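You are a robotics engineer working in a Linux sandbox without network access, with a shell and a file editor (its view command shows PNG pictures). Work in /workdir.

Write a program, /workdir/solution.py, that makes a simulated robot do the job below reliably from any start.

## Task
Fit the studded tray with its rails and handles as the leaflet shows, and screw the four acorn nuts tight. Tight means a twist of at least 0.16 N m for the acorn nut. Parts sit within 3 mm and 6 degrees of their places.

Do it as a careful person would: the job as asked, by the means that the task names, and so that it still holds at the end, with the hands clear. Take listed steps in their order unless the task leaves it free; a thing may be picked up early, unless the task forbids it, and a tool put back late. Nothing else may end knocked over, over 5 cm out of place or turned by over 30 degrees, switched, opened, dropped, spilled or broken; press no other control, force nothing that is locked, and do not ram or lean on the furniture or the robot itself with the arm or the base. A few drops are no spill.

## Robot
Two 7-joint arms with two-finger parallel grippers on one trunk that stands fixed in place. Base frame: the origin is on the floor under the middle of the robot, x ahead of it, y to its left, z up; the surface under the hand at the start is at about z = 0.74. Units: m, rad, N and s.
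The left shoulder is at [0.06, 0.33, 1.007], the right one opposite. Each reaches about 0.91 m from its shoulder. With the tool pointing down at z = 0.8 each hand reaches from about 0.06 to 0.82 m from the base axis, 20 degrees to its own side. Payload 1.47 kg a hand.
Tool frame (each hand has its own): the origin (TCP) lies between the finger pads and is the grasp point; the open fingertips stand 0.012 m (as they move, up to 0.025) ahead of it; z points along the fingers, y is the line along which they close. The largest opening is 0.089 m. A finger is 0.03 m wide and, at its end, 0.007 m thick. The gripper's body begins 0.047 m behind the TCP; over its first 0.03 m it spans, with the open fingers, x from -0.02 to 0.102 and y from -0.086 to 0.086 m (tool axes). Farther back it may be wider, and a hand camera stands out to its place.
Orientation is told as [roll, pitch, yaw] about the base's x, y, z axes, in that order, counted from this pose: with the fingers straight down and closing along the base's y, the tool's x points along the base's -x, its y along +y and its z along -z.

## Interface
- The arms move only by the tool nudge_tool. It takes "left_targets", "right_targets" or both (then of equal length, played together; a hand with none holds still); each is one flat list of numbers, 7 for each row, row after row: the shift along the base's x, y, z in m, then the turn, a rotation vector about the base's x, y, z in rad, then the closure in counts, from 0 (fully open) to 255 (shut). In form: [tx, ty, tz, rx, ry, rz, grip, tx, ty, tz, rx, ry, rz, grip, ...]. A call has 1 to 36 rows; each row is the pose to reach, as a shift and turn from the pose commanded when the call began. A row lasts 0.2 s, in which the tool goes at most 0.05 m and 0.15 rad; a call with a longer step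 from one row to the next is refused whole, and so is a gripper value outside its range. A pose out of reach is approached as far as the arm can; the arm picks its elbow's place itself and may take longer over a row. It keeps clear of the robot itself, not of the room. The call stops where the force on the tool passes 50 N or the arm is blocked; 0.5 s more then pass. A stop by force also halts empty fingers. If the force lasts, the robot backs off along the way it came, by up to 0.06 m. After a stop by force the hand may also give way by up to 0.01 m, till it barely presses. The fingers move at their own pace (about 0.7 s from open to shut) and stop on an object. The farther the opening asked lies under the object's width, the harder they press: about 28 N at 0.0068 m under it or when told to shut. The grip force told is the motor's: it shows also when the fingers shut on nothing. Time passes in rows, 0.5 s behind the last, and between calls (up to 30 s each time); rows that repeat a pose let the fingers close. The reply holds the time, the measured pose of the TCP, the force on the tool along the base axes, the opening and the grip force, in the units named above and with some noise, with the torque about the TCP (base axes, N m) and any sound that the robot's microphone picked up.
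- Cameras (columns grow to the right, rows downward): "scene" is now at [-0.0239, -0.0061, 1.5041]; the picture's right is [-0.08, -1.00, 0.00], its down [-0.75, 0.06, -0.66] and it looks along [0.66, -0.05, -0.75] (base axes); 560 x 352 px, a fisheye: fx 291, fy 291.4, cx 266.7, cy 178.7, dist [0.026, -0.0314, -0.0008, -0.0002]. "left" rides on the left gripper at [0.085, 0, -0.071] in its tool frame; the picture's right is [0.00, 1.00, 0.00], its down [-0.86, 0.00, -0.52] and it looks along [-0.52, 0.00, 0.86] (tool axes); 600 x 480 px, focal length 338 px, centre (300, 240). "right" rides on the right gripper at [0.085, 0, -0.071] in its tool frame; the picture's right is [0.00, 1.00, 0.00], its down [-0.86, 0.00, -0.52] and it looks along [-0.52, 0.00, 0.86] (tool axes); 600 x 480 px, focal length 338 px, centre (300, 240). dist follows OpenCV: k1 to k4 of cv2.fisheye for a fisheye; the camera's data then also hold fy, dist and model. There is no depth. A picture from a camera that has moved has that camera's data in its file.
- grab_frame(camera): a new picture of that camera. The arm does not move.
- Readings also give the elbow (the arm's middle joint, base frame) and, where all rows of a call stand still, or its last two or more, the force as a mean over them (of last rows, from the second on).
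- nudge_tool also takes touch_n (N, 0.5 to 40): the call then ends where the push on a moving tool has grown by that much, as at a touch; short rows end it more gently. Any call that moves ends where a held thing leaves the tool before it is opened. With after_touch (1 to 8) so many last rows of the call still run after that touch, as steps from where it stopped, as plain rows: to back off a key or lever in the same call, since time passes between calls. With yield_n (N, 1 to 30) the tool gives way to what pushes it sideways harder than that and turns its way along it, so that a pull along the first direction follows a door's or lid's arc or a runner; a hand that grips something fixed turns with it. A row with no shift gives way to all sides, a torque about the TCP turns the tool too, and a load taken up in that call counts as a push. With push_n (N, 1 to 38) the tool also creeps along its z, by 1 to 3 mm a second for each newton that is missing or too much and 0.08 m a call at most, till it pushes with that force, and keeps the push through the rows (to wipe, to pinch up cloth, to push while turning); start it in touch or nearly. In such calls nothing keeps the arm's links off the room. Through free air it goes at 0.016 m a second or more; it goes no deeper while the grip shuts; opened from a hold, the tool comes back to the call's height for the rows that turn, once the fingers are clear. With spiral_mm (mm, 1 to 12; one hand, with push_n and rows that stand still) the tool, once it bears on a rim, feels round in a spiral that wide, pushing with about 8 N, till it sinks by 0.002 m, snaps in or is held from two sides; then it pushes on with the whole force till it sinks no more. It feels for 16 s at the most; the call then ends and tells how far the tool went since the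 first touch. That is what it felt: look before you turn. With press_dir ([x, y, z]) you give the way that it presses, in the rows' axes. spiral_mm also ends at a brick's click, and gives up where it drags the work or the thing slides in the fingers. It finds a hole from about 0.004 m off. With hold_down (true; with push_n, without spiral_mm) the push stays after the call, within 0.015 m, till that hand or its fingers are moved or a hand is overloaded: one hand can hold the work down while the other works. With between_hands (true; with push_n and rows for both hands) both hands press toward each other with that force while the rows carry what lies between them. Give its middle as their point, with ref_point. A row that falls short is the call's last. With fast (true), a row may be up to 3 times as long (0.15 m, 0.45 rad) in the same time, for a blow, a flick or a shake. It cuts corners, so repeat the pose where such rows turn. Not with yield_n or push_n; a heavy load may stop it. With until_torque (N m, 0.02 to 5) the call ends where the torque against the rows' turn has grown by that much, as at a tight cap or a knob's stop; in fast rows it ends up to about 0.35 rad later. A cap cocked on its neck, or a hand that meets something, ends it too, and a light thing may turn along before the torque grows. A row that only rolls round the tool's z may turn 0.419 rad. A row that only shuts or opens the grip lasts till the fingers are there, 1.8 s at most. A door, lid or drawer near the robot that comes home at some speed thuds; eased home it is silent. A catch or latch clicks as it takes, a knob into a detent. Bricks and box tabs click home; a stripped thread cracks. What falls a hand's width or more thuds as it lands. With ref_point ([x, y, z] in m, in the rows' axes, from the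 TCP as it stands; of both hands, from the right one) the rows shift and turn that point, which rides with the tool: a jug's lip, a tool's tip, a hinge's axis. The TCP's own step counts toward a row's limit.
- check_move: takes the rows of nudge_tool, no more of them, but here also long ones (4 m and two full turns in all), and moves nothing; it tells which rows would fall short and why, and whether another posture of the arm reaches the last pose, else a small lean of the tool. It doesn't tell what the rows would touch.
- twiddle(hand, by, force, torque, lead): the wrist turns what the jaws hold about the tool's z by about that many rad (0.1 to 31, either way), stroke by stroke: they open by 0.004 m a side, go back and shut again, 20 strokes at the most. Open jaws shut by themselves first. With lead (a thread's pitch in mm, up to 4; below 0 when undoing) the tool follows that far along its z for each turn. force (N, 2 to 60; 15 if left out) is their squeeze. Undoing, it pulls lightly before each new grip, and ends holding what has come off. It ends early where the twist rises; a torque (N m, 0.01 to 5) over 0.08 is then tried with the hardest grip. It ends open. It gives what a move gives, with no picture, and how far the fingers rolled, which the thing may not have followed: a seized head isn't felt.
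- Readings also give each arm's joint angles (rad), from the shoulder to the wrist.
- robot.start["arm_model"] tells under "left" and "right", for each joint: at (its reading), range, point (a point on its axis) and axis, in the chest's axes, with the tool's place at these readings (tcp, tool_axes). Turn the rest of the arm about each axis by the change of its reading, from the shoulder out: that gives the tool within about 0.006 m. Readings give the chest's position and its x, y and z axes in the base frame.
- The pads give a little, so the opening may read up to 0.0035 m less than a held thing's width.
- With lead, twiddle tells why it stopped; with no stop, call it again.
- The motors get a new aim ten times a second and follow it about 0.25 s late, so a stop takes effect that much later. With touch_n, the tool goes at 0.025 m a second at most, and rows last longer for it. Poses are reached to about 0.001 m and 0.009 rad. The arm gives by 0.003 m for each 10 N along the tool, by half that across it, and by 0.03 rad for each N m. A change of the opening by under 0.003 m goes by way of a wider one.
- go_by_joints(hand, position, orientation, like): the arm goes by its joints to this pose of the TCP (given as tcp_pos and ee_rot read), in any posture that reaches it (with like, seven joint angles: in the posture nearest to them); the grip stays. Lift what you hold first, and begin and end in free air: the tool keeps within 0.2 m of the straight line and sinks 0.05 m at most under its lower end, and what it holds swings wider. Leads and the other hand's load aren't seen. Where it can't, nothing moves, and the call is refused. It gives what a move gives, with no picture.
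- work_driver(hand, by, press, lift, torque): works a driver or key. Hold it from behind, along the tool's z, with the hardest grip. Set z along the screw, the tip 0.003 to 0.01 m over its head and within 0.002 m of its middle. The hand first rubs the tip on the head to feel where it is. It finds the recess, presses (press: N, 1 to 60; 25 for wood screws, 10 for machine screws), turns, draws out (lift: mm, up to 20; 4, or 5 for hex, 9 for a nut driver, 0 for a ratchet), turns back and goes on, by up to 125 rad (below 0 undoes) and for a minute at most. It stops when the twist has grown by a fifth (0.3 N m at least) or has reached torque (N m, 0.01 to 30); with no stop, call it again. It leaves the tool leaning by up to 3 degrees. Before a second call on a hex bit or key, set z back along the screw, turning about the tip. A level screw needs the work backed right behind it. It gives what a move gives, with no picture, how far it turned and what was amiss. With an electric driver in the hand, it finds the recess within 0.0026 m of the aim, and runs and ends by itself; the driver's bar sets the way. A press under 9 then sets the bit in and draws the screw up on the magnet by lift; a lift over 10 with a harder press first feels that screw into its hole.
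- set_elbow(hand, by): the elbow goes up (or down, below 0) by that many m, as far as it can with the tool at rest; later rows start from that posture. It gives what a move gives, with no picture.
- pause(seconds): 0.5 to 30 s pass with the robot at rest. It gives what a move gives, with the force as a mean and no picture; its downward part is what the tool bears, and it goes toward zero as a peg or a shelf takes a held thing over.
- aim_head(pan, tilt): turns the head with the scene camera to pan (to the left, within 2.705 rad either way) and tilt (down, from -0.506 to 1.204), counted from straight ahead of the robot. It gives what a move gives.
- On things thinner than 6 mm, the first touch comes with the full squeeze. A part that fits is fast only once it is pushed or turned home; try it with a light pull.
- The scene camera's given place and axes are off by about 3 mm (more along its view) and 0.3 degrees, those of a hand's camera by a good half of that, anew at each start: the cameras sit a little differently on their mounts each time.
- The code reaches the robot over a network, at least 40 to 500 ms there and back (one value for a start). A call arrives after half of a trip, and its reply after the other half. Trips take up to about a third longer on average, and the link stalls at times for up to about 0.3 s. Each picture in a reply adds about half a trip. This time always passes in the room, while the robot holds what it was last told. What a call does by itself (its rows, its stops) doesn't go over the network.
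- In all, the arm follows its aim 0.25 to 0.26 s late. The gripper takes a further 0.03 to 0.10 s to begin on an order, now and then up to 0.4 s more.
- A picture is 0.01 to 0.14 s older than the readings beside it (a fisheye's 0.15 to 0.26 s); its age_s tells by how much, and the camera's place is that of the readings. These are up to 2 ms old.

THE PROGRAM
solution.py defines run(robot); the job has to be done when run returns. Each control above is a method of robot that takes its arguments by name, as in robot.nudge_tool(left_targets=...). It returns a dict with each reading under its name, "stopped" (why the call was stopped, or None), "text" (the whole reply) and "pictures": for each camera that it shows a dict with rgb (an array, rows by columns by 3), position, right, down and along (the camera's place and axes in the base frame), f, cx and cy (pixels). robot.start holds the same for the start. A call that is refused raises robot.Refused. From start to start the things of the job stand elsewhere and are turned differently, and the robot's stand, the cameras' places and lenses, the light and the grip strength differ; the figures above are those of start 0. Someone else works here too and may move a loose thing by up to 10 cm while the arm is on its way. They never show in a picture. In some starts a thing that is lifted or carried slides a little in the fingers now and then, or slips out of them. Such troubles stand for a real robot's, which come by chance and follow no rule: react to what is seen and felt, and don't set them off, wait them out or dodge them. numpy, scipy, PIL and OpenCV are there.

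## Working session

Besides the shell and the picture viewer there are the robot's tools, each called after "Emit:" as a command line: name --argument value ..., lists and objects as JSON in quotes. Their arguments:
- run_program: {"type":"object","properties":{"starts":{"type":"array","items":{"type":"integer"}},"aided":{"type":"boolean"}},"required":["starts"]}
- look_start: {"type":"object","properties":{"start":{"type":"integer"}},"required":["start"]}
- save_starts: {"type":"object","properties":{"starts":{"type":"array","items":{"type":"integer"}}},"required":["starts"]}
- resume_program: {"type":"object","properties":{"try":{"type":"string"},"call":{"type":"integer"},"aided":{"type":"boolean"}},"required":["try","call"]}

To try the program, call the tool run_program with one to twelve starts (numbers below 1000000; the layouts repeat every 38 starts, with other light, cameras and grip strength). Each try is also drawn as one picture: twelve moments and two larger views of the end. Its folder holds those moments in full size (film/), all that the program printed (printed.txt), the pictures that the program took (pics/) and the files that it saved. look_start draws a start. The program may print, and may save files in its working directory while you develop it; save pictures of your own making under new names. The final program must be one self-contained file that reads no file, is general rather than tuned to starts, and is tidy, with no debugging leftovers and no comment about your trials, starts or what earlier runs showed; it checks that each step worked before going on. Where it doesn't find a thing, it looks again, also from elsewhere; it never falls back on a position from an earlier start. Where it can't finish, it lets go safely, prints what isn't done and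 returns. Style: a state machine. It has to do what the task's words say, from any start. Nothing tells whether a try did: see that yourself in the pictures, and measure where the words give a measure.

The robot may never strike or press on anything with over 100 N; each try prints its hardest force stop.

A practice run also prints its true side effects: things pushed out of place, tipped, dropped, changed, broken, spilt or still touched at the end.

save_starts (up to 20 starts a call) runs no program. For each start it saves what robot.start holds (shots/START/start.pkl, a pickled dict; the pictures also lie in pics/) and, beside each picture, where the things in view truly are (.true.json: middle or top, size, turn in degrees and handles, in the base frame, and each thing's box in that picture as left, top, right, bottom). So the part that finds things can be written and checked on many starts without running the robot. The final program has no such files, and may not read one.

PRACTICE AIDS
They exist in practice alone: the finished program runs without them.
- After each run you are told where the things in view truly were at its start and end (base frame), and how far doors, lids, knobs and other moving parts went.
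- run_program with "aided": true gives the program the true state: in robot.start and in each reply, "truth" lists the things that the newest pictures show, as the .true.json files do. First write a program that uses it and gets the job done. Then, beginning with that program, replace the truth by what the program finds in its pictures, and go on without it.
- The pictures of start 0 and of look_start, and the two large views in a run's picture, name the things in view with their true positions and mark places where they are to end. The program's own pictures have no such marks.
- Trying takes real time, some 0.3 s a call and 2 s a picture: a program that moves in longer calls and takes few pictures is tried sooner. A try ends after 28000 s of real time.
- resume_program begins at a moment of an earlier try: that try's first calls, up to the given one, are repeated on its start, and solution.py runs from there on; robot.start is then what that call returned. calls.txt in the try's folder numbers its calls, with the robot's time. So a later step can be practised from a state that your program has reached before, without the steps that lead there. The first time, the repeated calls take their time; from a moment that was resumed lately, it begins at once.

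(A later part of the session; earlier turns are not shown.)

Emit:
run_program --starts '[74,50,58,44,3,7,11,16,18,21,24,25]' --aided true

```text
start 74: the program ran to its end; ended at 3099 s after 1124 calls; force stops 0; side effects: none; picture: runs/023_start74/film.png
truly, at the start (base frame, m): studded tray middle [0.585, -0.02, 0.784], turned -90.0 degrees; brass baluster middle [0.775, 0.195, 0.766], turned -86.0 degrees; brass baluster middle [0.45, 0.301, 0.754], turned 87.0 degrees; brass baluster middle [0.473, 0.149, 0.766], turned 143.0 degrees; brass baluster middle [0.481, 0.21, 0.766], turned 145.0 degrees; side rail middle [0.733, -0.02, 0.764], turned -90.0 degrees; arched handle middle [0.609, 0.163, 0.777], turned 176.0 degrees; side rail middle [0.777, -0.02, 0.764], turned -90.0 degrees; arched handle middle [0.641, -0.235, 0.777], turned 26.0 degrees; acorn nut middle [0.408, -0.287, 0.752], turned 71.0 degrees; acorn nut middle [0.443, -0.174, 0.767], turned -155.0 degrees; acorn nut middle [0.438, -0.04, 0.767], turned 118.0 degrees; acorn nut middle [0.641, -0.38, 0.752], turned 95.0 degrees; tumbler middle [0.675, -0.382, 0.769], turned -90.0 degrees; tumbler middle [0.675, -0.463, 0.769], turned -90.0 degrees; tumbler middle [0.756, -0.382, 0.769], turned -90.0 degrees
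truly, at the end (base frame, m): studded tray middle [0.581, -0.019, 0.784], turned -94.0 degrees; brass baluster middle [0.646, -0.143, 0.777], turned -51.0 degrees; brass baluster middle [0.501, -0.135, 0.777], turned 14.0 degrees; side rail middle [0.508, -0.014, 0.795], turned -94.0 degrees; arched handle middle [0.574, -0.139, 0.824], turned -4.0 degrees; side rail middle [0.653, -0.023, 0.795], turned 86.0 degrees; arched handle middle [0.588, 0.101, 0.824], turned 176.0 degrees; acorn nut middle [0.645, -0.143, 0.822], turned -17.0 degrees; acorn nut middle [0.516, 0.106, 0.822], turned 5.0 degrees; acorn nut middle [0.501, -0.134, 0.822], turned -108.0 degrees; acorn nut middle [0.66, 0.097, 0.822], turned 39.0 degrees; brown carton left bottom flap middle [0.488, -0.69, 0.748], turned to 0.0 degrees (shut 90.0, open 0.0); wing nut middle [0.453, 0.725, 0.753], turned -90.0 degrees; brown carton left wall middle [0.565, -0.69, 0.748], turned to 2.0 degrees (shut 90.0, open 0.0); brown carton front bottom flap middle [0.484, -0.72, 0.742], turned to 0.0 degrees (shut 90.0, open 0.0); tumbler middle [0.675, -0.544, 0.769], turned -90.0 degrees
truly, parts that move: brown carton left bottom flap turns from 90 (shut) to 0 (open) degrees: 0 at the start, 0 to 0 on the way, 0 at the end; brown carton left wall turns from 90 (shut) to 0 (open) degrees: 2 at the start, 2 to 2 on the way, 2 at the end; brown carton front bottom flap turns from 90 (shut) to 0 (open) degrees: 0 at the start, 0 to 0 on the way, 0 at the end
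pick: the fingers did not get the baluster
inspect: the baluster is not where it was
choose: no hand can get at a baluster
The tray is done.

start 50: the program ran to its end; ended at 3303 s after 1200 calls; force stops 0; side effects: none; picture: runs/023_start50/film.png
truly, at the start (base frame, m): studded tray middle [0.442, -0.075, 0.784], turned -124.0 degrees; brass baluster middle [0.676, 0.174, 0.766], turned 29.0 degrees; brass baluster middle [0.355, 0.121, 0.766], turned 153.0 degrees; brass baluster middle [0.403, 0.174, 0.766], turned -40.0 degrees; brass baluster middle [0.36, 0.258, 0.754], turned 57.0 degrees; side rail middle [0.633, -0.07, 0.764], turned -90.0 degrees; arched handle middle [0.485, 0.12, 0.777], turned 0.0 degrees; side rail middle [0.677, -0.07, 0.764], turned -90.0 degrees; arched handle middle [0.427, -0.36, 0.772], turned -79.0 degrees; acorn nut middle [0.68, -0.243, 0.767], turned 47.0 degrees; acorn nut middle [0.354, -0.414, 0.755], turned -168.0 degrees; acorn nut middle [0.593, -0.404, 0.752], turned 156.0 degrees; acorn nut middle [0.339, -0.278, 0.767], turned 7.0 degrees; green work board middle [0.515, -0.07, 0.75], turned -90.0 degrees; tumbler middle [0.575, -0.432, 0.769], turned -90.0 degrees; tumbler middle [0.575, -0.513, 0.769], turned -90.0 degrees
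truly, at the end (base frame, m): studded tray middle [0.467, -0.069, 0.784], turned -126.0 degrees; brass baluster middle [0.595, -0.014, 0.777], turned -149.0 degrees; brass baluster middle [0.337, -0.124, 0.777], turned 171.0 degrees; brass baluster middle [0.478, 0.071, 0.777], turned 100.0 degrees; brass baluster middle [0.454, -0.209, 0.777], turned -167.0 degrees; side rail middle [0.408, -0.027, 0.795], turned 54.0 degrees; arched handle middle [0.396, -0.166, 0.824], turned -36.0 degrees; side rail middle [0.524, -0.112, 0.795], turned -126.0 degrees; arched handle middle [0.537, 0.028, 0.824], turned -36.0 degrees; acorn nut middle [0.455, -0.209, 0.822], turned 36.0 degrees; acorn nut middle [0.479, 0.07, 0.822], turned -165.0 degrees; acorn nut middle [0.595, -0.014, 0.822], turned -94.0 degrees; acorn nut middle [0.338, -0.124, 0.822], turned -140.0 degrees; tumbler middle [0.575, -0.513, 0.769], turned -90.0 degrees; tumbler middle [0.575, -0.594, 0.769], turned -90.0 degrees; tumbler middle [0.575, -0.434, 0.769], turned -93.0 degrees
carry: the left arm was stopped: stopped in row 1 (left hand): the held thing left the tool; the commanded pose is now the measured one
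carry: the left arm was stopped: stopped in row 1 (left hand): the held thing left the tool; the commanded pose is now the measured one
pick: something is in the way of the fingers
pick: the fingers did not get the nut
inspect: the nut is not where it was
The tray is done.

start 58: the program did not end by itself; ended at 97 s after 59 calls; force stops 0; side effects: none; picture: runs/023_start58/film.png
truly, at the start (base frame, m): studded tray middle [0.637, 0.025, 0.784], turned -89.0 degrees; brass baluster middle [0.484, 0.286, 0.766], turned -169.0 degrees; brass baluster middle [0.503, 0.25, 0.766], turned 78.0 degrees; brass baluster middle [0.475, 0.178, 0.754], turned -6.0 degrees; brass baluster middle [0.679, 0.195, 0.766], turned -89.0 degrees; side rail middle [0.785, 0.028, 0.764], turned -89.0 degrees; arched handle middle [0.561, 0.384, 0.765], turned -153.0 degrees; side rail middle [0.829, 0.029, 0.764], turned -89.0 degrees; arched handle middle [0.641, -0.165, 0.777], turned 1.0 degrees; acorn nut middle [0.657, -0.227, 0.767], turned 120.0 degrees; acorn nut middle [0.596, -0.294, 0.755], turned 142.0 degrees; acorn nut middle [0.519, -0.147, 0.767], turned 159.0 degrees; acorn nut middle [0.471, -0.103, 0.755], turned 25.0 degrees; green work board middle [0.667, 0.025, 0.75], turned -89.0 degrees; tumbler middle [0.725, -0.332, 0.769], turned -90.0 degrees
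truly, at the end (base frame, m): studded tray middle [0.637, 0.025, 0.784], turned -89.0 degrees; brass baluster middle [0.484, 0.286, 0.766], turned -169.0 degrees; brass baluster middle [0.503, 0.25, 0.766], turned 78.0 degrees; brass baluster middle [0.475, 0.178, 0.754], turned -6.0 degrees; brass baluster middle [0.679, 0.195, 0.766], turned -89.0 degrees; side rail middle [0.785, 0.028, 0.764], turned -89.0 degrees; arched handle middle [0.561, 0.384, 0.765], turned -153.0 degrees; side rail middle [0.829, 0.029, 0.764], turned -89.0 degrees; arched handle middle [0.641, -0.165, 0.777], turned 1.0 degrees; acorn nut middle [0.657, -0.227, 0.767], turned 120.0 degrees; acorn nut middle [0.596, -0.294, 0.755], turned 142.0 degrees; acorn nut middle [0.519, -0.147, 0.767], turned 159.0 degrees; acorn nut middle [0.471, -0.103, 0.755], turned 25.0 degrees; green work board middle [0.667, 0.025, 0.75], turned -89.0 degrees; tumbler middle [0.725, -0.332, 0.769], turned -90.0 degrees; tumbler middle [0.806, -0.332, 0.769], turned -90.0 degrees
truly, parts that move: brown carton left bottom flap turns from 90 (shut) to 0 (open) degrees: 0 at the start, 0 to 0 on the way, 0 at the end; brown carton front bottom flap turns from 90 (shut) to 0 (open) degrees: 0 at the start, 0 to 0 on the way, 0 at the end; brown carton left wall turns from 90 (shut) to 0 (open) degrees: 2 at the start, 2 to 2 on the way, 2 at the end

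start 44: the program ran to its end; ended at 2608 s after 866 calls; force stops 0; side effects: none; picture: runs/023_start44/film.png
truly, at the start (base frame, m): studded tray middle [0.554, 0.041, 0.784], turned -15.0 degrees; brass baluster middle [0.544, 0.329, 0.766], turned 70.0 degrees; brass baluster middle [0.418, 0.32, 0.754], turned 146.0 degrees; brass baluster middle [0.543, 0.285, 0.766], turned -1.0 degrees; brass baluster middle [0.578, 0.195, 0.766], turned 116.0 degrees; side rail middle [0.737, 0.047, 0.764], turned -90.0 degrees; arched handle middle [0.589, 0.237, 0.777], turned 0.0 degrees; side rail middle [0.781, 0.047, 0.764], turned -90.0 degrees; arched handle middle [0.586, -0.192, 0.776], turned -80.0 degrees; acorn nut middle [0.516, -0.252, 0.767], turned 82.0 degrees; acorn nut middle [0.741, -0.292, 0.752], turned -78.0 degrees; acorn nut middle [0.443, -0.217, 0.767], turned 24.0 degrees; acorn nut middle [0.714, -0.142, 0.767], turned -157.0 degrees; green work board middle [0.619, 0.047, 0.75], turned -90.0 degrees; tumbler middle [0.675, -0.332, 0.769], turned -90.0 degrees
truly, at the end (base frame, m): studded tray middle [0.581, 0.027, 0.784], turned -8.0 degrees; brass baluster middle [0.472, 0.115, 0.777], turned 62.0 degrees; brass baluster middle [0.452, -0.029, 0.777], turned 139.0 degrees; brass baluster middle [0.709, 0.082, 0.777], turned -78.0 degrees; brass baluster middle [0.691, -0.06, 0.777], turned -41.0 degrees; side rail middle [0.591, 0.098, 0.795], turned 172.0 degrees; arched handle middle [0.589, 0.237, 0.777], turned 0.0 degrees; side rail middle [0.807, 0.045, 0.749], turned -90.0 degrees; arched handle middle [0.586, -0.192, 0.776], turned -80.0 degrees; acorn nut middle [0.516, -0.252, 0.767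], turned 82.0 degrees; acorn nut middle [0.741, -0.292, 0.752], turned -78.0 degrees; acorn nut middle [0.443, -0.217, 0.767], turned 24.0 degrees; acorn nut middle [0.714, -0.142, 0.767], turned -157.0 degrees; brown carton left bottom flap middle [0.488, -0.64, 0.748], turned to 0.0 degrees (shut 90.0, open 0.0); brown carton front bottom flap middle [0.484, -0.67, 0.742], turned to 0.0 degrees (shut 90.0, open 0.0); brown carton left wall middle [0.565, -0.64, 0.748], turned to 2.0 degrees (shut 90.0, open 0.0)
truly, parts that move: brown carton left bottom flap turns from 90 (shut) to 0 (open) degrees: 0 at the start, 0 to 0 on the way, 0 at the end; brown carton front bottom flap turns from 90 (shut) to 0 (open) degrees: 0 at the start, 0 to 0 on the way, 0 at the end; brown carton left wall turns from 90 (shut) to 0 (open) degrees: 2 at the start, 2 to 2 on the way, 2 at the end; brown carton left top flap turns from 90 (shut) to 0 (open) degrees: 0 at the start, 0 to 0 on the way, 0 at the end
carry: the left arm was stopped: stopped in row 3 (left hand): the held thing left the tool; the commanded pose is now the measured one
choose: no loose rail is in sight
choose: no loose rail is in sight
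choose: no loose rail is in sight
choose: no loose rail is in sight
choose: no loose rail is in sight
choose: no loose rail is in sight
choose: no loose rail is in sight
choose: no loose rail is in sight
choose: no loose rail is in sight
choose: no loose rail is in sight
choose: no loose rail is in sight
choose: no hand can get at a rail
choose: no hand can get at a rail
choose: no loose rail is in sight
choose: no loose rail is in sight
Not done: 1 x rail, 2 x handle, 4 x nut

start 3: the program ran to its end; ended at 3097 s after 1157 calls; force stops 0; side effects: none; picture: runs/023_start3/film.png
truly, at the start (base frame, m): studded tray middle [0.517, 0.105, 0.784], turned -87.0 degrees; brass baluster middle [0.412, 0.333, 0.754], turned -114.0 degrees; brass baluster middle [0.646, 0.137, 0.766], turned 81.0 degrees; brass baluster middle [0.464, 0.356, 0.766], turned 58.0 degrees; brass baluster middle [0.555, 0.393, 0.754], turned 101.0 degrees; side rail middle [0.733, 0.08, 0.764], turned -90.0 degrees; arched handle middle [0.585, 0.27, 0.777], turned 0.0 degrees; side rail middle [0.777, 0.08, 0.764], turned -90.0 degrees; arched handle middle [0.622, -0.115, 0.777], turned 6.0 degrees; acorn nut middle [0.64, -0.071, 0.767], turned 93.0 degrees; acorn nut middle [0.407, -0.1, 0.752], turned 113.0 degrees; acorn nut middle [0.651, -0.216, 0.767], turned -54.0 degrees; acorn nut middle [0.745, -0.19, 0.767], turned -115.0 degrees; green work board middle [0.615, 0.08, 0.75], turned -90.0 degrees; tumbler middle [0.675, -0.282, 0.769], turned -90.0 degrees; tumbler middle [0.675, -0.363, 0.769], turned -90.0 degrees
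truly, at the end (base frame, m): studded tray middle [0.515, 0.102, 0.784], turned -89.0 degrees; brass baluster middle [0.59, -0.016, 0.777], turned 134.0 degrees; brass baluster middle [0.441, 0.22, 0.777], turned 67.0 degrees; brass baluster middle [0.446, -0.02, 0.777], turned 29.0 degrees; side rail middle [0.588, 0.102, 0.795], turned -89.0 degrees; arched handle middle [0.513, 0.221, 0.824], turned 1.0 degrees; side rail middle [0.443, 0.101, 0.795], turned -89.0 degrees; arched handle middle [0.517, -0.018, 0.824], turned 1.0 degrees; acorn nut middle [0.589, -0.017, 0.822], turned 77.0 degrees; acorn nut middle [0.441, 0.221, 0.822], turned 61.0 degrees; acorn nut middle [0.585, 0.223, 0.822], turned 96.0 degrees; acorn nut middle [0.445, -0.019, 0.822], turned 144.0 degrees; brown carton left bottom flap middle [0.488, -0.59, 0.748], turned to 0.0 degrees (shut 90.0, open 0.0); brown carton front bottom flap middle [0.484, -0.62, 0.742], turned to 0.0 degrees (shut 90.0, open 0.0); brown carton left wall middle [0.565, -0.59, 0.748], turned to 2.0 degrees (shut 90.0, open 0.0); brown carton left top flap middle [0.643, -0.59, 0.748], turned to 0.0 degrees (shut 90.0, open 0.0)
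truly, parts that move: brown carton left bottom flap turns from 90 (shut) to 0 (open) degrees: 0 at the start, 0 to 0 on the way, 0 at the end; brown carton left wall turns from 90 (shut) to 0 (open) degrees: 2 at the start, 2 to 2 on the way, 2 at the end; brown carton front bottom flap turns from 90 (shut) to 0 (open) degrees: 0 at the start, 0 to 0 on the way, 0 at the end; brown carton left top flap turns from 90 (shut) to 0 (open) degrees: 0 at the start, 0 to 0 on the way, 0 at the end; brown carton back bottom flap turns from 90 (shut) to 0 (open) degrees: 0 at the start, 0 to 0 on the way, 0 at the end; brown carton back wall turns from 90 (shut) to 0 (open) degrees: 178 at the start, 178 to 178 on the way, 178 at the end
carry: the left arm was stopped: stopped in row 18 (left hand): the held thing left the tool; the commanded pose is now the measured one
confirm: the nut is not on its seat
The tray is done.

start 7: the program ran to its end; ended at 3092 s after 1147 calls; force stops 0; side effects: none; picture: runs/023_start7/film.png
truly, at the start (base frame, m): studded tray middle [0.413, -0.107, 0.784], turned 90.0 degrees; brass baluster middle [0.354, 0.275, 0.754], turned -148.0 degrees; brass baluster middle [0.509, 0.182, 0.766], turned -78.0 degrees; brass baluster middle [0.331, 0.186, 0.766], turned 27.0 degrees; brass baluster middle [0.603, 0.093, 0.766], turned 9.0 degrees; side rail middle [0.624, -0.067, 0.764], turned -90.0 degrees; arched handle middle [0.475, 0.122, 0.777], turned 0.0 degrees; side rail middle [0.668, -0.067, 0.764], turned -90.0 degrees; arched handle middle [0.48, -0.276, 0.777], turned 178.0 degrees; acorn nut middle [0.353, -0.361, 0.767], turned -79.0 degrees; acorn nut middle [0.594, -0.343, 0.767],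 turned -33.0 degrees; acorn nut middle [0.579, -0.145, 0.767], turned 22.0 degrees; acorn nut middle [0.646, -0.329, 0.767], turned 71.0 degrees; green work board middle [0.506, -0.068, 0.75], turned -90.0 degrees; tumbler middle [0.575, -0.432, 0.769], turned -90.0 degrees; tumbler middle [0.656, -0.432, 0.769], turned -90.0 degrees
truly, at the end (base frame, m): studded tray middle [0.408, -0.113, 0.784], turned 85.0 degrees; brass baluster middle [0.324, -0.226, 0.777], turned 42.0 degrees; brass baluster middle [0.347, 0.014, 0.777], turned -37.0 degrees; brass baluster middle [0.49, 0.0, 0.777], turned 5.0 degrees; brass baluster middle [0.469, -0.239, 0.777], turned -35.0 degrees; side rail middle [0.479, -0.119, 0.795], turned -96.0 degrees; arched handle middle [0.418, 0.007, 0.824], turned 175.0 degrees; side rail middle [0.336, -0.106, 0.795], turned -96.0 degrees; arched handle middle [0.397, -0.232, 0.824], turned 174.0 degrees; acorn nut middle [0.325, -0.225, 0.822], turned -26.0 degrees; acorn nut middle [0.347, 0.014, 0.822], turned 8.0 degrees; acorn nut middle [0.491, 0.0, 0.822], turned -112.0 degrees; acorn nut middle [0.468, -0.239, 0.822], turned 67.0 degrees; tumbler middle [0.575, -0.513, 0.769], turned -90.0 degrees; tumbler middle [0.575, -0.594, 0.769], turned -90.0 degrees; tumbler middle [0.575, -0.432, 0.769], turned -90.0 degrees
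carry: the baluster has left the fingers
confirm: the baluster is not on its seat
carry: the right arm was stopped: stopped in row 12 (right hand): the held thing left the tool; the commanded pose is now the measured one
carry: the right arm was stopped: stopped in row 1 (right hand): the held thing left the tool; the commanded pose is now the measured one
The tray is done.

start 11: the program ran to its end; ended at 3101 s after 1081 calls; force stops 0; side effects: none; picture: runs/023_start11/film.png
truly, at the start (base frame, m): studded tray middle [0.435, 0.08, 0.784], turned -90.0 degrees; brass baluster middle [0.546, 0.286, 0.766], turned 59.0 degrees; brass baluster middle [0.263, 0.237, 0.754], turned 97.0 degrees; brass baluster middle [0.632, 0.253, 0.766], turned 5.0 degrees; brass baluster middle [0.36, 0.389, 0.754], turned 4.0 degrees; side rail middle [0.583, 0.08, 0.764], turned -90.0 degrees; arched handle middle [0.305, 0.12, 0.777], turned -80.0 degrees; side rail middle [0.627, 0.08, 0.764], turned -90.0 degrees; arched handle middle [0.435, -0.11, 0.777], turned 0.0 degrees; acorn nut middle [0.3, -0.178, 0.767], turned -113.0 degrees; acorn nut middle [0.392, -0.15, 0.767], turned -147.0 degrees; acorn nut middle [0.34, -0.28, 0.755], turned -144.0 degrees; acorn nut middle [0.341, -0.256, 0.752], turned -150.0 degrees; green work board middle [0.465, 0.08, 0.75], turned -90.0 degrees; tumbler middle [0.525, -0.282, 0.769], turned -90.0 degrees; tumbler middle [0.525, -0.363, 0.769], turned -90.0 degrees
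truly, at the end (base frame, m): studded tray middle [0.435, 0.08, 0.784], turned -92.0 degrees; brass baluster middle [0.502, -0.044, 0.777], turned -63.0 degrees; brass baluster middle [0.368, 0.202, 0.777], turned -130.0 degrees; brass baluster middle [0.358, -0.038, 0.777], turned -163.0 degrees; brass baluster middle [0.512, 0.196, 0.777], turned 136.0 degrees; side rail middle [0.363, 0.082, 0.795], turned -92.0 degrees; arched handle middle [0.43, -0.04, 0.824], turned 177.0 degrees; side rail middle [0.507, 0.077, 0.795], turned -92.0 degrees; arched handle middle [0.44, 0.2, 0.824], turned 178.0 degrees; acorn nut middle [0.502, -0.043, 0.822], turned 53.0 degrees; acorn nut middle [0.358, -0.037, 0.822], turned -52.0 degrees; acorn nut middle [0.381, -0.181, 0.767], turned -82.0 degrees; acorn nut middle [0.511, 0.197, 0.822], turned 44.0 degrees; tumbler middle [0.525, -0.282, 0.769], turned -90.0 degrees; tumbler middle [0.525, -0.363, 0.769], turned -90.0 degrees; shipping label middle [0.643, -0.57, 0.815], turned -90.0 degrees
truly, parts that move: brown carton left top flap turns from 90 (shut) to 0 (open) degrees: 0 at the start, 0 to 0 on the way, 0 at the end; brown carton left wall turns from 90 (shut) to 0 (open) degrees: 2 at the start, 2 to 2 on the way, 2 at the end; brown carton front top flap turns from 90 (shut) to 0 (open) degrees: 0 at the start, 0 to 0 on the way, 0 at the end
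carry: the right arm was stopped: stopped in row 1 (right hand): the held thing left the tool; the commanded pose is now the measured one
pick: the nut has moved
pick: the nut has moved
pick: the nut has moved
pick: the nut has moved
pick: the nut has moved
pick: the nut has moved
pick: the nut has moved
pick: the nut has moved
pick: the nut has moved
pick: the nut has moved
pick: the nut has moved
pick: the nut has moved
pick: the nut has moved
choose: no loose nut is in sight
set_down: the left arm fell short
recover: the left arm fell short
recover: the left arm fell short
recover: the left arm fell short
Not done: 1 x nut

start 16: the program ran to its end; ended at 4102 s after 1399 calls; force stops 0; side effects: acorn on the floor; picture: runs/023_start16/film.png
truly, at the start (base frame, m): studded tray middle [0.485, -0.07, 0.784], turned -90.0 degrees; brass baluster middle [0.392, 0.092, 0.766], turned -174.0 degrees; brass baluster middle [0.352, -0.029, 0.766], turned 161.0 degrees; brass baluster middle [0.313, -0.078, 0.754], turned -73.0 degrees; brass baluster middle [0.411, 0.244, 0.749], turned 0.0 degrees; side rail middle [0.633, -0.07, 0.764], turned -90.0 degrees; arched handle middle [0.335, 0.245, 0.765], turned 79.0 degrees; side rail middle [0.677, -0.07, 0.764], turned -90.0 degrees; arched handle middle [0.658, -0.377, 0.765], turned 6.0 degrees; acorn nut middle [0.354, -0.343, 0.767], turned -173.0 degrees; acorn nut middle [0.65, -0.277, 0.767], turned 125.0 degrees; acorn nut middle [0.366, -0.163, 0.767], turned 75.0 degrees; acorn nut middle [0.504, -0.254, 0.767], turned 39.0 degrees; tumbler middle [0.575, -0.432, 0.769], turned -90.0 degrees; tumbler middle [0.656, -0.432, 0.769], turned -90.0 degrees; tumbler middle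 [0.575, -0.513, 0.769], turned -90.0 degrees
truly, at the end (base frame, m): studded tray middle [0.483, -0.069, 0.784], turned -93.0 degrees; brass baluster middle [0.417, 0.054, 0.777], turned -154.0 degrees; brass baluster middle [0.407, -0.186, 0.777], turned -96.0 degrees; brass baluster middle [0.56, 0.048, 0.777], turned -54.0 degrees; brass baluster middle [0.55, -0.192, 0.777], turned -96.0 degrees; side rail middle [0.555, -0.073, 0.795], turned -93.0 degrees; arched handle middle [0.489, 0.051, 0.824], turned -3.0 degrees; side rail middle [0.412, -0.066, 0.795], turned -93.0 degrees; arched handle middle [0.478, -0.189, 0.824], turned -2.0 degrees; acorn nut middle [0.55, -0.192, 0.822], turned -65.0 degrees; acorn nut middle [0.406, -0.185, 0.822], turned 54.0 degrees; acorn nut middle [0.417, 0.054, 0.822], turned 90.0 degrees; tumbler middle [0.575, -0.513, 0.769], turned -90.0 degrees; tumbler middle [0.575, -0.594, 0.769], turned -90.0 degrees; tumbler middle [0.575, -0.432, 0.769], turned -90.0 degrees; wing nut middle [0.353, 0.675, 0.753], turned -90.0 degrees
carry: the left arm was stopped: stopped in row 15 (left hand): the held thing left the tool; the commanded pose is now the measured one
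confirm: the baluster is not on its seat
carry: the right arm was stopped: stopped in row 8 (right hand): the held thing left the tool; the commanded pose is now the measured one
choose: no loose nut is in sight
choose: no loose nut is in sight
choose: no loose nut is in sight
choose: no loose nut is in sight
choose: no loose nut is in sight
choose: no loose nut is in sight
choose: no loose nut is in sight
choose: no loose nut is in sight
choose: no loose nut is in sight
choose: no loose nut is in sight
choose: no loose nut is in sight
choose: no loose nut is in sight
choose: no loose nut is in sight
choose: no loose nut is in sight
choose: no loose nut is in sight
Not done: 1 x nut

start 18: the program ran to its end; ended at 2953 s after 1002 calls; force stops 0; side effects: none; picture: runs/023_start18/film.png
truly, at the start (base frame, m): studded tray middle [0.585, 0.08, 0.784], turned -90.0 degrees; brass baluster middle [0.74, 0.311, 0.766], turned 179.0 degrees; brass baluster middle [0.59, 0.326, 0.766], turned -45.0 degrees; brass baluster middle [0.538, 0.432, 0.754], turned -177.0 degrees; brass baluster middle [0.448, 0.412, 0.754], turned 73.0 degrees; side rail middle [0.733, 0.08, 0.764], turned -90.0 degrees; arched handle middle [0.537, 0.273, 0.777], turned -169.0 degrees; side rail middle [0.777, 0.08, 0.764], turned -90.0 degrees; arched handle middle [0.561, -0.27, 0.765], turned -27.0 degrees; acorn nut middle [0.41, -0.215, 0.755], turned 150.0 degrees; acorn nut middle [0.676, -0.137, 0.767], turned -153.0 degrees; acorn nut middle [0.537, -0.122, 0.767], turned -9.0 degrees; acorn nut middle [0.401, -0.043, 0.752], turned -113.0 degrees; green work board middle [0.615, 0.08, 0.75], turned -90.0 degrees
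truly, at the end (base frame, m): studded tray middle [0.58, 0.08, 0.784], turned -95.0 degrees; brass baluster middle [0.642, -0.047, 0.777], turned 77.0 degrees; brass baluster middle [0.663, 0.193, 0.777], turned -104.0 degrees; brass baluster middle [0.52, 0.205, 0.777], turned 43.0 degrees; brass baluster middle [0.499, -0.033, 0.777], turned 46.0 degrees; side rail middle [0.508, 0.086, 0.795], turned -95.0 degrees; arched handle middle [0.57, -0.04, 0.824], turned 175.0 degrees; side rail middle [0.653, 0.074, 0.795], turned -95.0 degrees; arched handle middle [0.591, 0.199, 0.824], turned 175.0 degrees; acorn nut middle [0.663, 0.193, 0.822], turned 118.0 degrees; acorn nut middle [0.498, -0.033, 0.822], turned -158.0 degrees; acorn nut middle [0.641, -0.046, 0.822], turned -163.0 degrees; acorn nut middle [0.519, 0.206, 0.822], turned 47.0 degrees; brown carton left bottom flap middle [0.488, -0.59, 0.748], turned to 0.0 degrees (shut 90.0, open 0.0); brown carton front bottom flap middle [0.484, -0.62, 0.742], turned to 0.0 degrees (shut 90.0, open 0.0); brown carton left wall middle [0.565, -0.59, 0.748], turned to 2.0 degrees (shut 90.0, open 0.0)
truly, parts that move: brown carton left bottom flap turns from 90 (shut) to 0 (open) degrees: 0 at the start, 0 to 0 on the way, 0 at the end; brown carton left wall turns from 90 (shut) to 0 (open) degrees: 2 at the start, 2 to 2 on the way, 2 at the end; brown carton front bottom flap turns from 90 (shut) to 0 (open) degrees: 0 at the start, 0 to 0 on the way, 0 at the end; brown carton left top flap turns from 90 (shut) to 0 (open) degrees: 0 at the start, 0 to 0 on the way, 0 at the end; brown carton back bottom flap turns from 90 (shut) to 0 (open) degrees: 0 at the start, 0 to 0 on the way, 0 at the end
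inspect: the nut is not where it was
The tray is done.

start 21: the program ran to its end; ended at 2619 s after 924 calls; force stops 0; side effects: none; picture: runs/023_start21/film.png
truly, at the start (base frame, m): studded tray middle [0.535, 0.08, 0.784], turned -90.0 degrees; brass baluster middle [0.371, 0.123, 0.754], turned -59.0 degrees; brass baluster middle [0.655, 0.287, 0.766], turned -8.0 degrees; brass baluster middle [0.647, 0.032, 0.766], turned 103.0 degrees; brass baluster middle [0.729, 0.251, 0.766], turned -38.0 degrees; side rail middle [0.683, 0.08, 0.764], turned -90.0 degrees; arched handle middle [0.435, 0.403, 0.765], turned 7.0 degrees; side rail middle [0.727, 0.08, 0.764], turned -90.0 degrees; arched handle middle [0.58, -0.155, 0.777], turned 90.0 degrees; acorn nut middle [0.718, -0.093, 0.767], turned 153.0 degrees; acorn nut middle [0.363, -0.158, 0.755], turned 6.0 degrees; acorn nut middle [0.5, -0.235, 0.755], turned -10.0 degrees; acorn nut middle [0.445, -0.186, 0.767], turned -123.0 degrees; green work board middle [0.565, 0.08, 0.75], turned -90.0 degrees; tumbler middle [0.625, -0.282, 0.769], turned -90.0 degrees; tumbler middle [0.625, -0.363, 0.769], turned -90.0 degrees
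truly, at the end (base frame, m): studded tray middle [0.532, 0.082, 0.784], turned -93.0 degrees; brass baluster middle [0.611, 0.198, 0.777], turned 110.0 degrees; brass baluster middle [0.468, 0.206, 0.777], turned 54.0 degrees; side rail middle [0.461, 0.087, 0.795], turned -93.0 degrees; arched handle middle [0.526, -0.038, 0.824], turned -3.0 degrees; side rail middle [0.604, 0.077, 0.795], turned -93.0 degrees; arched handle middle [0.538, 0.202, 0.824], turned 177.0 degrees; acorn nut middle [0.598, -0.042, 0.822], turned -2.0 degrees; acorn nut middle [0.611, 0.198, 0.822], turned 174.0 degrees; acorn nut middle [0.454, -0.034, 0.822], turned 55.0 degrees; acorn nut middle [0.467, 0.206, 0.822], turned 0.0 degrees; brown carton left bottom flap middle [0.438, -0.59, 0.748], turned to 0.0 degrees (shut 90.0, open 0.0); brown carton left wall middle [0.515, -0.59, 0.748], turned to 2.0 degrees (shut 90.0, open 0.0); brown carton front bottom flap middle [0.434, -0.62, 0.742], turned to 0.0 degrees (shut 90.0, open 0.0); brown carton middle [0.515, -0.62, 0.742], turned -90.0 degrees; brown carton left top flap middle [0.592, -0.59, 0.748], turned to 0.0 degrees (shut 90.0, open 0.0)
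truly, parts that move: brown carton left bottom flap turns from 90 (shut) to 0 (open) degrees: 0 at the start, 0 to 0 on the way, 0 at the end; brown carton left wall turns from 90 (shut) to 0 (open) degrees: 2 at the start, 2 to 2 on the way, 2 at the end; brown carton front bottom flap turns from 90 (shut) to 0 (open) degrees: 0 at the start, 0 to 0 on the way, 0 at the end; brown carton left top flap turns from 90 (shut) to 0 (open) degrees: 0 at the start, 0 to 0 on the way, 0 at the end
The tray is done.

start 24: the program ran to its end; ended at 2904 s after 1040 calls; force stops 0; side effects: none; picture: runs/023_start24/film.png
truly, at the start (base frame, m): studded tray middle [0.472, 0.126, 0.784], turned -90.0 degrees; brass baluster middle [0.329, 0.192, 0.766], turned -76.0 degrees; brass baluster middle [0.436, 0.455, 0.754], turned 65.0 degrees; brass baluster middle [0.344, 0.31, 0.766], turned 46.0 degrees; brass baluster middle [0.326, 0.457, 0.749], turned 0.0 degrees; side rail middle [0.62, 0.125, 0.764], turned -90.0 degrees; arched handle middle [0.525, 0.294, 0.777], turned 178.0 degrees; side rail middle [0.664, 0.125, 0.764], turned -90.0 degrees; arched handle middle [0.481, -0.232, 0.772], turned -94.0 degrees; acorn nut middle [0.342, -0.149, 0.767], turned -170.0 degrees; acorn nut middle [0.384, -0.065, 0.767], turned -1.0 degrees; acorn nut middle [0.39, -0.209, 0.755], turned 48.0 degrees; acorn nut middle [0.609, -0.111, 0.767], turned -114.0 degrees; tumbler middle [0.575, -0.232, 0.769], turned -90.0 degrees; green work board middle [0.502, 0.126, 0.75], turned -90.0 degrees; tumbler middle [0.575, -0.313, 0.769], turned -90.0 degrees
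truly, at the end (base frame, m): studded tray middle [0.47, 0.13, 0.784], turned -94.0 degrees; brass baluster middle [0.406, 0.254, 0.777], turned 106.0 degrees; brass baluster middle [0.39, 0.014, 0.777], turned 50.0 degrees; brass baluster middle [0.534, 0.005, 0.777], turned 7.0 degrees; side rail middle [0.542, 0.125, 0.795], turned 86.0 degrees; arched handle middle [0.477, 0.249, 0.824], turned 176.0 degrees; side rail middle [0.399, 0.134, 0.795], turned 86.0 degrees; arched handle middle [0.462, 0.01, 0.824], turned 176.0 degrees; acorn nut middle [0.534, 0.005, 0.822], turned 48.0 degrees; acorn nut middle [0.549, 0.245, 0.822], turned 19.0 degrees; acorn nut middle [0.406, 0.254, 0.822], turned 82.0 degrees; acorn nut middle [0.39, 0.015, 0.822], turned -137.0 degrees; brown carton left wall middle [0.465, -0.54, 0.748], turned to 2.0 degrees (shut 90.0, open 0.0); brown carton left bottom flap middle [0.388, -0.54, 0.748], turned to 0.0 degrees (shut 90.0, open 0.0); brown carton left top flap middle [0.542, -0.54, 0.748], turned to 0.0 degrees (shut 90.0, open 0.0); brown carton front bottom flap middle [0.384, -0.57, 0.742], turned to 0.0 degrees (shut 90.0, open 0.0)
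truly, parts that move: brown carton left wall turns from 90 (shut) to 0 (open) degrees: 2 at the start, 2 to 2 on the way, 2 at the end; brown carton left bottom flap turns from 90 (shut) to 0 (open) degrees: 0 at the start, 0 to 0 on the way, 0 at the end; brown carton left top flap turns from 90 (shut) to 0 (open) degrees: 0 at the start, 0 to 0 on the way, 0 at the end; brown carton front bottom flap turns from 90 (shut) to 0 (open) degrees: 0 at the start, 0 to 0 on the way, 0 at the end; brown carton front top flap turns from 90 (shut) to 0 (open) degrees: 0 at the start, 0 to 0 on the way, 0 at the end
carry: the left arm was stopped: stopped in row 1 (left hand): the held thing left the tool; the commanded pose is now the measured one
pick: the nut has moved
inspect: the nut is not where it was
The tray is done.

start 25: the program ran to its end; ended at 2496 s after 936 calls; force stops 0; side effects: none; picture: runs/023_start25/film.png
truly, at the start (base frame, m): studded tray middle [0.483, -0.073, 0.784], turned -92.0 degrees; brass baluster middle [0.434, 0.28, 0.754], turned -33.0 degrees; brass baluster middle [0.364, 0.219, 0.766], turned 64.0 degrees; brass baluster middle [0.679, 0.133, 0.766], turned 106.0 degrees; brass baluster middle [0.366, 0.061, 0.766], turned 98.0 degrees; side rail middle [0.63, -0.078, 0.764], turned -92.0 degrees; arched handle middle [0.377, 0.124, 0.772], turned 161.0 degrees; side rail middle [0.674, -0.079, 0.764], turned -92.0 degrees; arched handle middle [0.345, -0.401, 0.772], turned -100.0 degrees; acorn nut middle [0.627, -0.347, 0.767], turned 32.0 degrees; acorn nut middle [0.332, -0.182, 0.767], turned -1.0 degrees; acorn nut middle [0.678, -0.29, 0.767], turned -171.0 degrees; acorn nut middle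 [0.591, -0.27, 0.767], turned 74.0 degrees; green work board middle [0.513, -0.074, 0.75], turned -92.0 degrees; tumbler middle [0.575, -0.432, 0.769], turned -90.0 degrees; tumbler middle [0.656, -0.432, 0.769], turned -90.0 degrees
truly, at the end (base frame, m): studded tray middle [0.482, -0.071, 0.784], turned -94.0 degrees; brass baluster middle [0.545, -0.196, 0.777], turned 90.0 degrees; brass baluster middle [0.401, -0.186, 0.777], turned 124.0 degrees; side rail middle [0.554, -0.076, 0.795], turned 86.0 degrees; arched handle middle [0.491, 0.049, 0.824], turned -4.0 degrees; side rail middle [0.41, -0.066, 0.795], turned -94.0 degrees; arched handle middle [0.473, -0.19, 0.824], turned -5.0 degrees; acorn nut middle [0.544, -0.196, 0.822], turned 77.0 degrees; acorn nut middle [0.563, 0.043, 0.822], turned -60.0 degrees; acorn nut middle [0.419, 0.054, 0.822], turned 54.0 degrees; acorn nut middle [0.401, -0.185, 0.822], turned -22.0 degrees; tumbler middle [0.575, -0.513, 0.769], turned -90.0 degrees; tumbler middle [0.575, -0.594, 0.769], turned -90.0 degrees; tumbler middle [0.575, -0.432, 0.769], turned -90.0 degrees; wing nut middle [0.353, 0.675, 0.753], turned -90.0 degrees; tumbler middle [0.656, -0.513, 0.769], turned -90.0 degrees
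pick: the rail has moved
The tray is done.
```

```bash
cd /workdir; ls runs/023_start58; cat runs/023_start58/log.txt | tail; cat runs/023_start58/printed.txt | tail -20; tail -5 runs/023_start58/calls.txt | cut -c1-300; cat lg.sh
```

```text
001_survey.pkl
calls.txt
film
film.png
log.txt
pics
printed.txt
solution.py
states.pkl
== choose 0.0000 left
== survey 0.0000 left
  board 0.6282 [0.669 0.028 0.752]
  kept 001_survey call 59
  calibrated 434 470 err -0.1 0.3 0.0 tilt 0 [-1.0984  0.096   0.6838  1.0114  2.8459  1.6994 -0.0315 -0.3993 -0.1501] [ 1.8078 -0.0009 -4.0737  3.4762 -0.0088  3.0347  0.0348  0.4031 -0.8587]
55 91.1 s grab_frame
56 93.4 s nudge_tool
57 93.5 s grab_frame
58 96.3 s nudge_tool
59 96.5 s grab_frame
#!/bin/bash
# lg.sh RUN FROM_CLOCK TO_CLOCK [grep -v pattern]
awk -v a=$2 -v b=$3 '/^==/{t=$3} t>=a && t<=b' /workdir/runs/$1/log.txt | grep -v -e kept -e '== choose' -e "${4:-zzzz}" | sed -e 's/; the commanded.*//' -e 's/stopped in row/row/' -e 's/ ([a-z]* hand)//' -e 's/  */ /g' -e 's/0000 / /g' -e 's/array//' -e 's/\([0-9]\.[0-9][0-9][0-9][0-9]\)[0-9]*/\1/g' | cut -c1-200
```

```bash
cd /workdir; for s in 74 50 3 7; do echo == $s; grep -E "twists|snug" runs/023_start$s/log.txt; done
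```

```text
== 74
  snug after 31 0.1000
  twists [0.19 0.11 0.13 0.22 0.1  0.09 0.17 0.2  0.14 0.07] G 20.9 yaw 45.0 z 0.8220
  twists [0.17 0.16 0.11 0.14 0.16 0.15 0.13 0.24 0.18 0.14] G 20.7 yaw 41.0 z 0.8220
  snug after 31 0.1100
  twists [0.03 0.14 0.08 0.04 0.05 0.19 0.1  0.04 0.26 0.23] G 20.6 yaw -103.0 z 0.8220
  twists [0.17 0.14 0.25 0.12 0.14 0.23 0.19 0.17 0.1  0.35] G 21.0 yaw -107.0 z 0.8220
  snug after 32 0.1200
  twists [0.12 0.24 0.17 0.13 0.16 0.23 0.12 0.18 0.16 0.16] G 20.1 yaw 10.0 z 0.8220
  twists [0.17 0.17 0.18 0.14 0.18 0.25 0.19 0.1  0.2  0.17] G 20.5 yaw 5.0 z 0.8220
  snug after 32 0.1300
  twists [0.06 0.14 0.1  0.04 0.2  0.15 0.07 0.13 0.1  0.08] G 20.8 yaw -11.0 z 0.8220
  twists [0.05 0.08 0.16 0.11 0.12 0.14 0.09 0.03 0.2  0.15] G 20.6 yaw -16.0 z 0.8220
  twists [ 0.07  0.06  0.17  0.1   0.01  0.22  0.09 -0.01  0.14  0.15] G 21.3 yaw -17.0 z 0.8220
== 50
  snug after 31 0.1400
  twists [0.28 0.28 0.19 0.16 0.34 0.24 0.15 0.22 0.26 0.21] G 21.7 yaw -129.0 z 0.8220
  twists [0.14 0.21 0.28 0.21 0.18 0.31 0.28 0.21 0.22 0.18] G 21.5 yaw -138.0 z 0.8220
  snug after 31 0.1800
  twists [0.06 0.19 0.16 0.06 0.15 0.19 0.15 0.1  0.25 0.16] G 21.3 yaw -157.0 z 0.8220
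  twists [0.15 0.09 0.18 0.13 0.13 0.14 0.17 0.14 0.12 0.17] G 22.1 yaw -163.0 z 0.8220
  snug after 31 0.2700
  twists [0.2  0.29 0.17 0.   0.21 0.2  0.15 0.18 0.27 0.19] G 21.0 yaw -88.0 z 0.8220
  twists [0.09 0.1  0.17 0.15 0.11 0.21 0.16 0.1  0.25 0.31] G 21.7 yaw -93.0 z 0.8220
  snug after 31 0.1300
  twists [0.15 0.07 0.25 0.2  0.08 0.17 0.22 0.12 0.1  0.22] G 21.7 yaw 39.0 z 0.8220
  twists [0.14 0.16 0.25 0.2  0.17 0.22 0.26 0.17 0.19 0.25] G 21.7 yaw 36.0 z 0.8220
== 3
  snug after 31 0.2000
  twists [0.04 0.15 0.15 0.04 0.18 0.1  0.05 0.03 0.18 0.09] G 21.0 yaw 84.0 z 0.8220
  twists [0.04 0.05 0.18 0.09 0.03 0.14 0.18 0.1  0.1  0.14] G 21.2 yaw 79.0 z 0.8220
  snug after 31 0.1600
  twists [0.2  0.18 0.18 0.15 0.18 0.2  0.15 0.27 0.18 0.16] G 20.9 yaw 64.0 z 0.8220
  twists [0.16 0.26 0.15 0.12 0.27 0.2  0.08 0.19 0.24 0.14] G 21.1 yaw 62.0 z 0.8220
  snug after 31 0.1300
  twists [0.06 0.21 0.07 0.11 0.14 0.16 0.09 0.08 0.16 0.1 ] G 20.5 yaw 151.0 z 0.8220
  twists [0.07 0.14 0.13 0.12 0.   0.12 0.09 0.06 0.17 0.14] G 21.0 yaw 147.0 z 0.8220
  twists [0.14 0.08 0.23 0.09 0.01 0.19 0.18 0.07 0.19 0.18] G 21.0 yaw 145.0 z 0.8220
  snug after 31 0.1900
  twists [0.16 0.21 0.22 0.16 0.13 0.2  0.16 0.11 0.25 0.25] G 20.6 yaw 100.0 z 0.8220
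  twists [0.22 0.15 0.19 0.18 0.09 0.24 0.26 0.09 0.18 0.41] G 20.6 yaw 96.0 z 0.8220
== 7
  snug after 31 0.2700
  twists [0.22 0.33 0.25 0.21 0.26 0.29 0.2  0.27 0.34 0.24] G 27.1 yaw -101.0 z 0.8220
  twists [0.19 0.11 0.24 0.14 0.13 0.22 0.2  0.13 0.19 0.44] G 27.8 yaw -110.0 z 0.8220
  snug after 31 0.3300
  twists [0.21 0.05 0.24 0.18 0.12 0.25 0.21 0.16 0.12 0.24] G 28.0 yaw 70.0 z 0.8220
  twists [0.19 0.1  0.19 0.2  0.12 0.19 0.24 0.17 0.05 0.28] G 27.9 yaw 69.0 z 0.8220
  snug after 2 0.0900
  twists [0.02 0.02 0.02 0.06 0.02 0.01 0.03 0.02 0.   0.  ] G 27.5 yaw 153.0 z 0.8260
  snug after 23 0.1500
  twists [ 0.25  0.17  0.07  0.27  0.15  0.13  0.34  0.21 -0.01  0.19] G 27.4 yaw 21.0 z 0.8220
  twists [0.21 0.44 0.26 0.13 0.23 0.28 0.26 0.28 0.31 0.19] G 28.2 yaw 9.0 z 0.8220
  snug after 32 0.1300
  twists [0.28 0.26 0.41 0.25 0.19 0.32 0.34 0.23 0.33 0.54] G 26.8 yaw -25.0 z 0.8220
  twists [0.25 0.14 0.17 0.28 0.13 0.13 0.33 0.2  0.14 0.25] G 28.4 yaw -27.0 z 0.8230
```

```bash
cd /workdir; export OMP_NUM_THREADS=1; cat tmp/w1.py; sed -n 60,200p tmp/h.py; cat runs/023_start58/printed.txt; ls -la runs/023_start58 runs/023_start50 | head -30
```

```text
exec(open('/workdir/tmp/h.py').read())
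import os
def survey(run,name):
    D,V=saved_views(run,name); clock=D[-1]['read']['clock']
    S,H=pk(f'/workdir/runs/{run}/states.pkl'); s=[x for x in S if x['clock']>=clock and not x['stale']]
    s=s[0] if s else S[-1]
    T=lambda t:Thing(*t[:3]); b,tr=T(s['board']),T(s['tray'])
    for v in V:
        m=dict(s['arms'])[v.arm.name]; v.place(m)
    truth=[]
    for d in D:
        for t in d['truth']:
            if not any(u['name']==t['name'] and apart(u['centre'],t['centre'])<0.008 for u in truth): truth.append(t)
    known=[SEATS[k].carried(tr.p,tr.R) for k in s['filled']]
    return V,b,tr,known,truth
def surveys(run): return [os.path.basename(f)[:3] for f in sorted(glob.glob(f'/workdir/runs/{run}/*_survey.pkl'))]
def judge(F,truth,known):
    T=[t for t in truth if KIND.get(t['name']) in('baluster','nut','rail','handle') and not any(k.kind==KIND[t['name']] and np.linalg.norm(centre(k)-t['centre'])<0.008 for k in known)]
    used=set(); out=[]; lo=1
    for f in F:
        k=min(range(len(T)),key=lambda k:apart(T[k]['centre'],centre(f))) if T else None
        if k is not None and apart(T[k]['centre'],centre(f))<0.012 and k not in used:
            used.add(k); t=T[k]; lo=min(lo,f.in_sight)
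            if KIND[t['name']]!=f.kind or abs(np.degrees(f.tilt)-t['tilt'])>8 and not(f.kind in('rail','baluster') and abs(180-np.degrees(f.tilt)-t['tilt'])<8): out.append('WRONG %s t%.0f c%.2f for %s t%.0f'%(f.kind,np.degrees(f.tilt),f.cover,t['name'],t['tilt']))
        else: out.append('EXTRA %s c%.2f s%.2f (%.3f %.3f)'%(f.kind,f.cover,f.in_sight,*f.p[:2]))
    out+=['MISSED %s %s t%.0f'%(t['name'],t['centre'],t['tilt']) for k,t in enumerate(T) if k not in used]
    return 'n=%d min sight %.2f '%(len(F),lo)+' | '.join(out)
if __name__=='__main__':
  for run in sys.argv[1:]:
    run,_,only=run.partition(':')
    V,b,*_=survey(run,surveys(run)[0]); find_clutter(V,b); FX=find_clutter.fixtures
    for name in surveys(run):
        if only and name not in only.split(','): continue
        V,b,tr,known,truth=survey(run,name); t0=time.time()
        F=find_parts(V,b,tr,find_clutter(V,b,FX),known)
        print(run,name,'%.0fs'%(time.time()-t0),judge(F,truth,known),flush=True)
def true_thing(t):
    k=KIND[t['name']]; yaw=np.radians(t['yaw']); tilt=np.radians(t['tilt']); c=np.array(t['centre'])
    if k in SMALL: return Thing(k,c,turn(UP*(yaw+np.pi/2))@turn([0,tilt if t['tilt']>10 else 0,0]))
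    if k=='handle':
        R=turn(UP*yaw)@turn([tilt if t['tilt']>30 else 0,0,0]); return Thing(k,c-R[:,2]*0.021,R)
    if k=='tray': return Thing(k,[c[0],c[1],TRAY_FLOOR],turn(UP*yaw))
    if k=='board': return Thing(k,[c[0],c[1],FELT],turn(UP*(yaw+np.pi/2)))
    return Thing(k,c,turn(UP*yaw))
def true_world(i):
    T=truth(i); th=[true_thing(t) for t in T if KIND.get(t['name']) not in(None,'tumbler')]
    b=[t for t in th if t.kind=='board'] or [Thing('board',np.mean([t.p for t in th if t.kind=='rail'],0)*[1,1,0]+[-0.14,0,FELT])]; b=b[0]
    tr=[t for t in th if t.kind=='tray'][0]; parts=[t for t in th if t.kind not in('board','tray')]
    H=np.full(SPACE.size[::-1],TABLE,np.float32); P=SPACE.points(); x,y=P[...,0]-b.p[0],P[...,1]-b.p[1]
    for dx in (0.06,0.141):
        for dy in (-0.362,-0.443,-0.524): H[np.hypot(x-dx,y-dy)<0.0255]=0.8
    H[np.hypot((x-0.21)/1.1,y-0.495)<0.17]=0.802
    w=(x>0.22)&(y>-0.2)&(y<0.27); H[w]=np.clip(TABLE+3*(x-0.23),TABLE,1.05)[w]
    return b,tr,parts,H
def state_at(run,clock):
    S,H=pk(f'/workdir/runs/{run}/states.pkl'); s=[x for x in S if x['clock']<=clock][-1]
    H=np.float32(cv2.imdecode(H,0))/500+np.float32(TABLE); T=lambda t:Thing(*t[:3])
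    arms=[Arm(FakeLink(),n) for n,_ in s['arms']]
    return s,T(s['board']),T(s['tray']),[T(t) for t in s['loose']],H,arms
def saved_views(run,name):
    D=dataset(glob.glob(f'/workdir/runs/{run}/{name}*.pkl')[0]); V=[]
    for d in D:
        a=FakeArm(d['hand']).at(d['read']); a.mount=d['mount']; a.p=a.p+a.mount[6:]; V.append(View(d['pic'],a))
    return D,V
def find_clutter(V,b,first=None):
    T=find_tumblers(V,b); F=find_fixtures([v.without(T) for v in V],b) if first is None else first
    find_clutter.fixtures=F
    return fill(F.copy(),[SPACE.cells(t.outline()[0]) for t in T],0.8)
ERODE=[5]
runs/023_start50:
total 29760
drwxr-xr-x  4 agent agent    4096 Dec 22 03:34 .
drwxr-xr-x 73 agent agent    4096 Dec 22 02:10 ..
-rw-r--r--  1 agent agent 2099051 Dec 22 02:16 001_survey.pkl
-rw-r--r--  1 agent agent 2116170 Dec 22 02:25 002_survey.pkl
-rw-r--r--  1 agent agent  439337 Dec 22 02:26 003_inspect.pkl
-rw-r--r--  1 agent agent  141344 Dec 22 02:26 004_hover.pkl
-rw-r--r--  1 agent agent  157418 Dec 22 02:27 005_held.pkl
-rw-r--r--  1 agent agent  354106 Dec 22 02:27 006_confirm.pkl
-rw-r--r--  1 agent agent  489516 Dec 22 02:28 007_inspect.pkl
-rw-r--r--  1 agent agent  130353 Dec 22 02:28 008_hover.pkl
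-rw-r--r--  1 agent agent 2156200 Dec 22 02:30 009_survey.pkl
-rw-r--r--  1 agent agent  538450 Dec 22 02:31 010_inspect.pkl
-rw-r--r--  1 agent agent  144844 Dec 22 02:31 011_hover.pkl
-rw-r--r--  1 agent agent  192270 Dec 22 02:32 012_held.pkl
-rw-r--r--  1 agent agent  374616 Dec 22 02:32 013_confirm.pkl
-rw-r--r--  1 agent agent  469538 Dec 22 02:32 014_inspect.pkl
-rw-r--r--  1 agent agent  132691 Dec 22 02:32 015_hover.pkl
-rw-r--r--  1 agent agent 2074960 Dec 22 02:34 016_survey.pkl
-rw-r--r--  1 agent agent  428887 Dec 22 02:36 017_inspect.pkl
-rw-r--r--  1 agent agent  149230 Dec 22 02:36 018_hover.pkl
-rw-r--r--  1 agent agent  146947 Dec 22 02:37 019_held.pkl
-rw-r--r--  1 agent agent  339470 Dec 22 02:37 020_confirm.pkl
-rw-r--r--  1 agent agent  419703 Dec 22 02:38 021_inspect.pkl
-rw-r--r--  1 agent agent  125074 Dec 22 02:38 022_hover.pkl
-rw-r--r--  1 agent agent  158288 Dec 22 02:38 023_held.pkl
-rw-r--r--  1 agent agent  326622 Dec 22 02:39 024_confirm.pkl
-rw-r--r--  1 agent agent  485047 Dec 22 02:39 025_inspect.pkl
-rw-r--r--  1 agent agent  148018 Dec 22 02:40 026_hover.pkl
```

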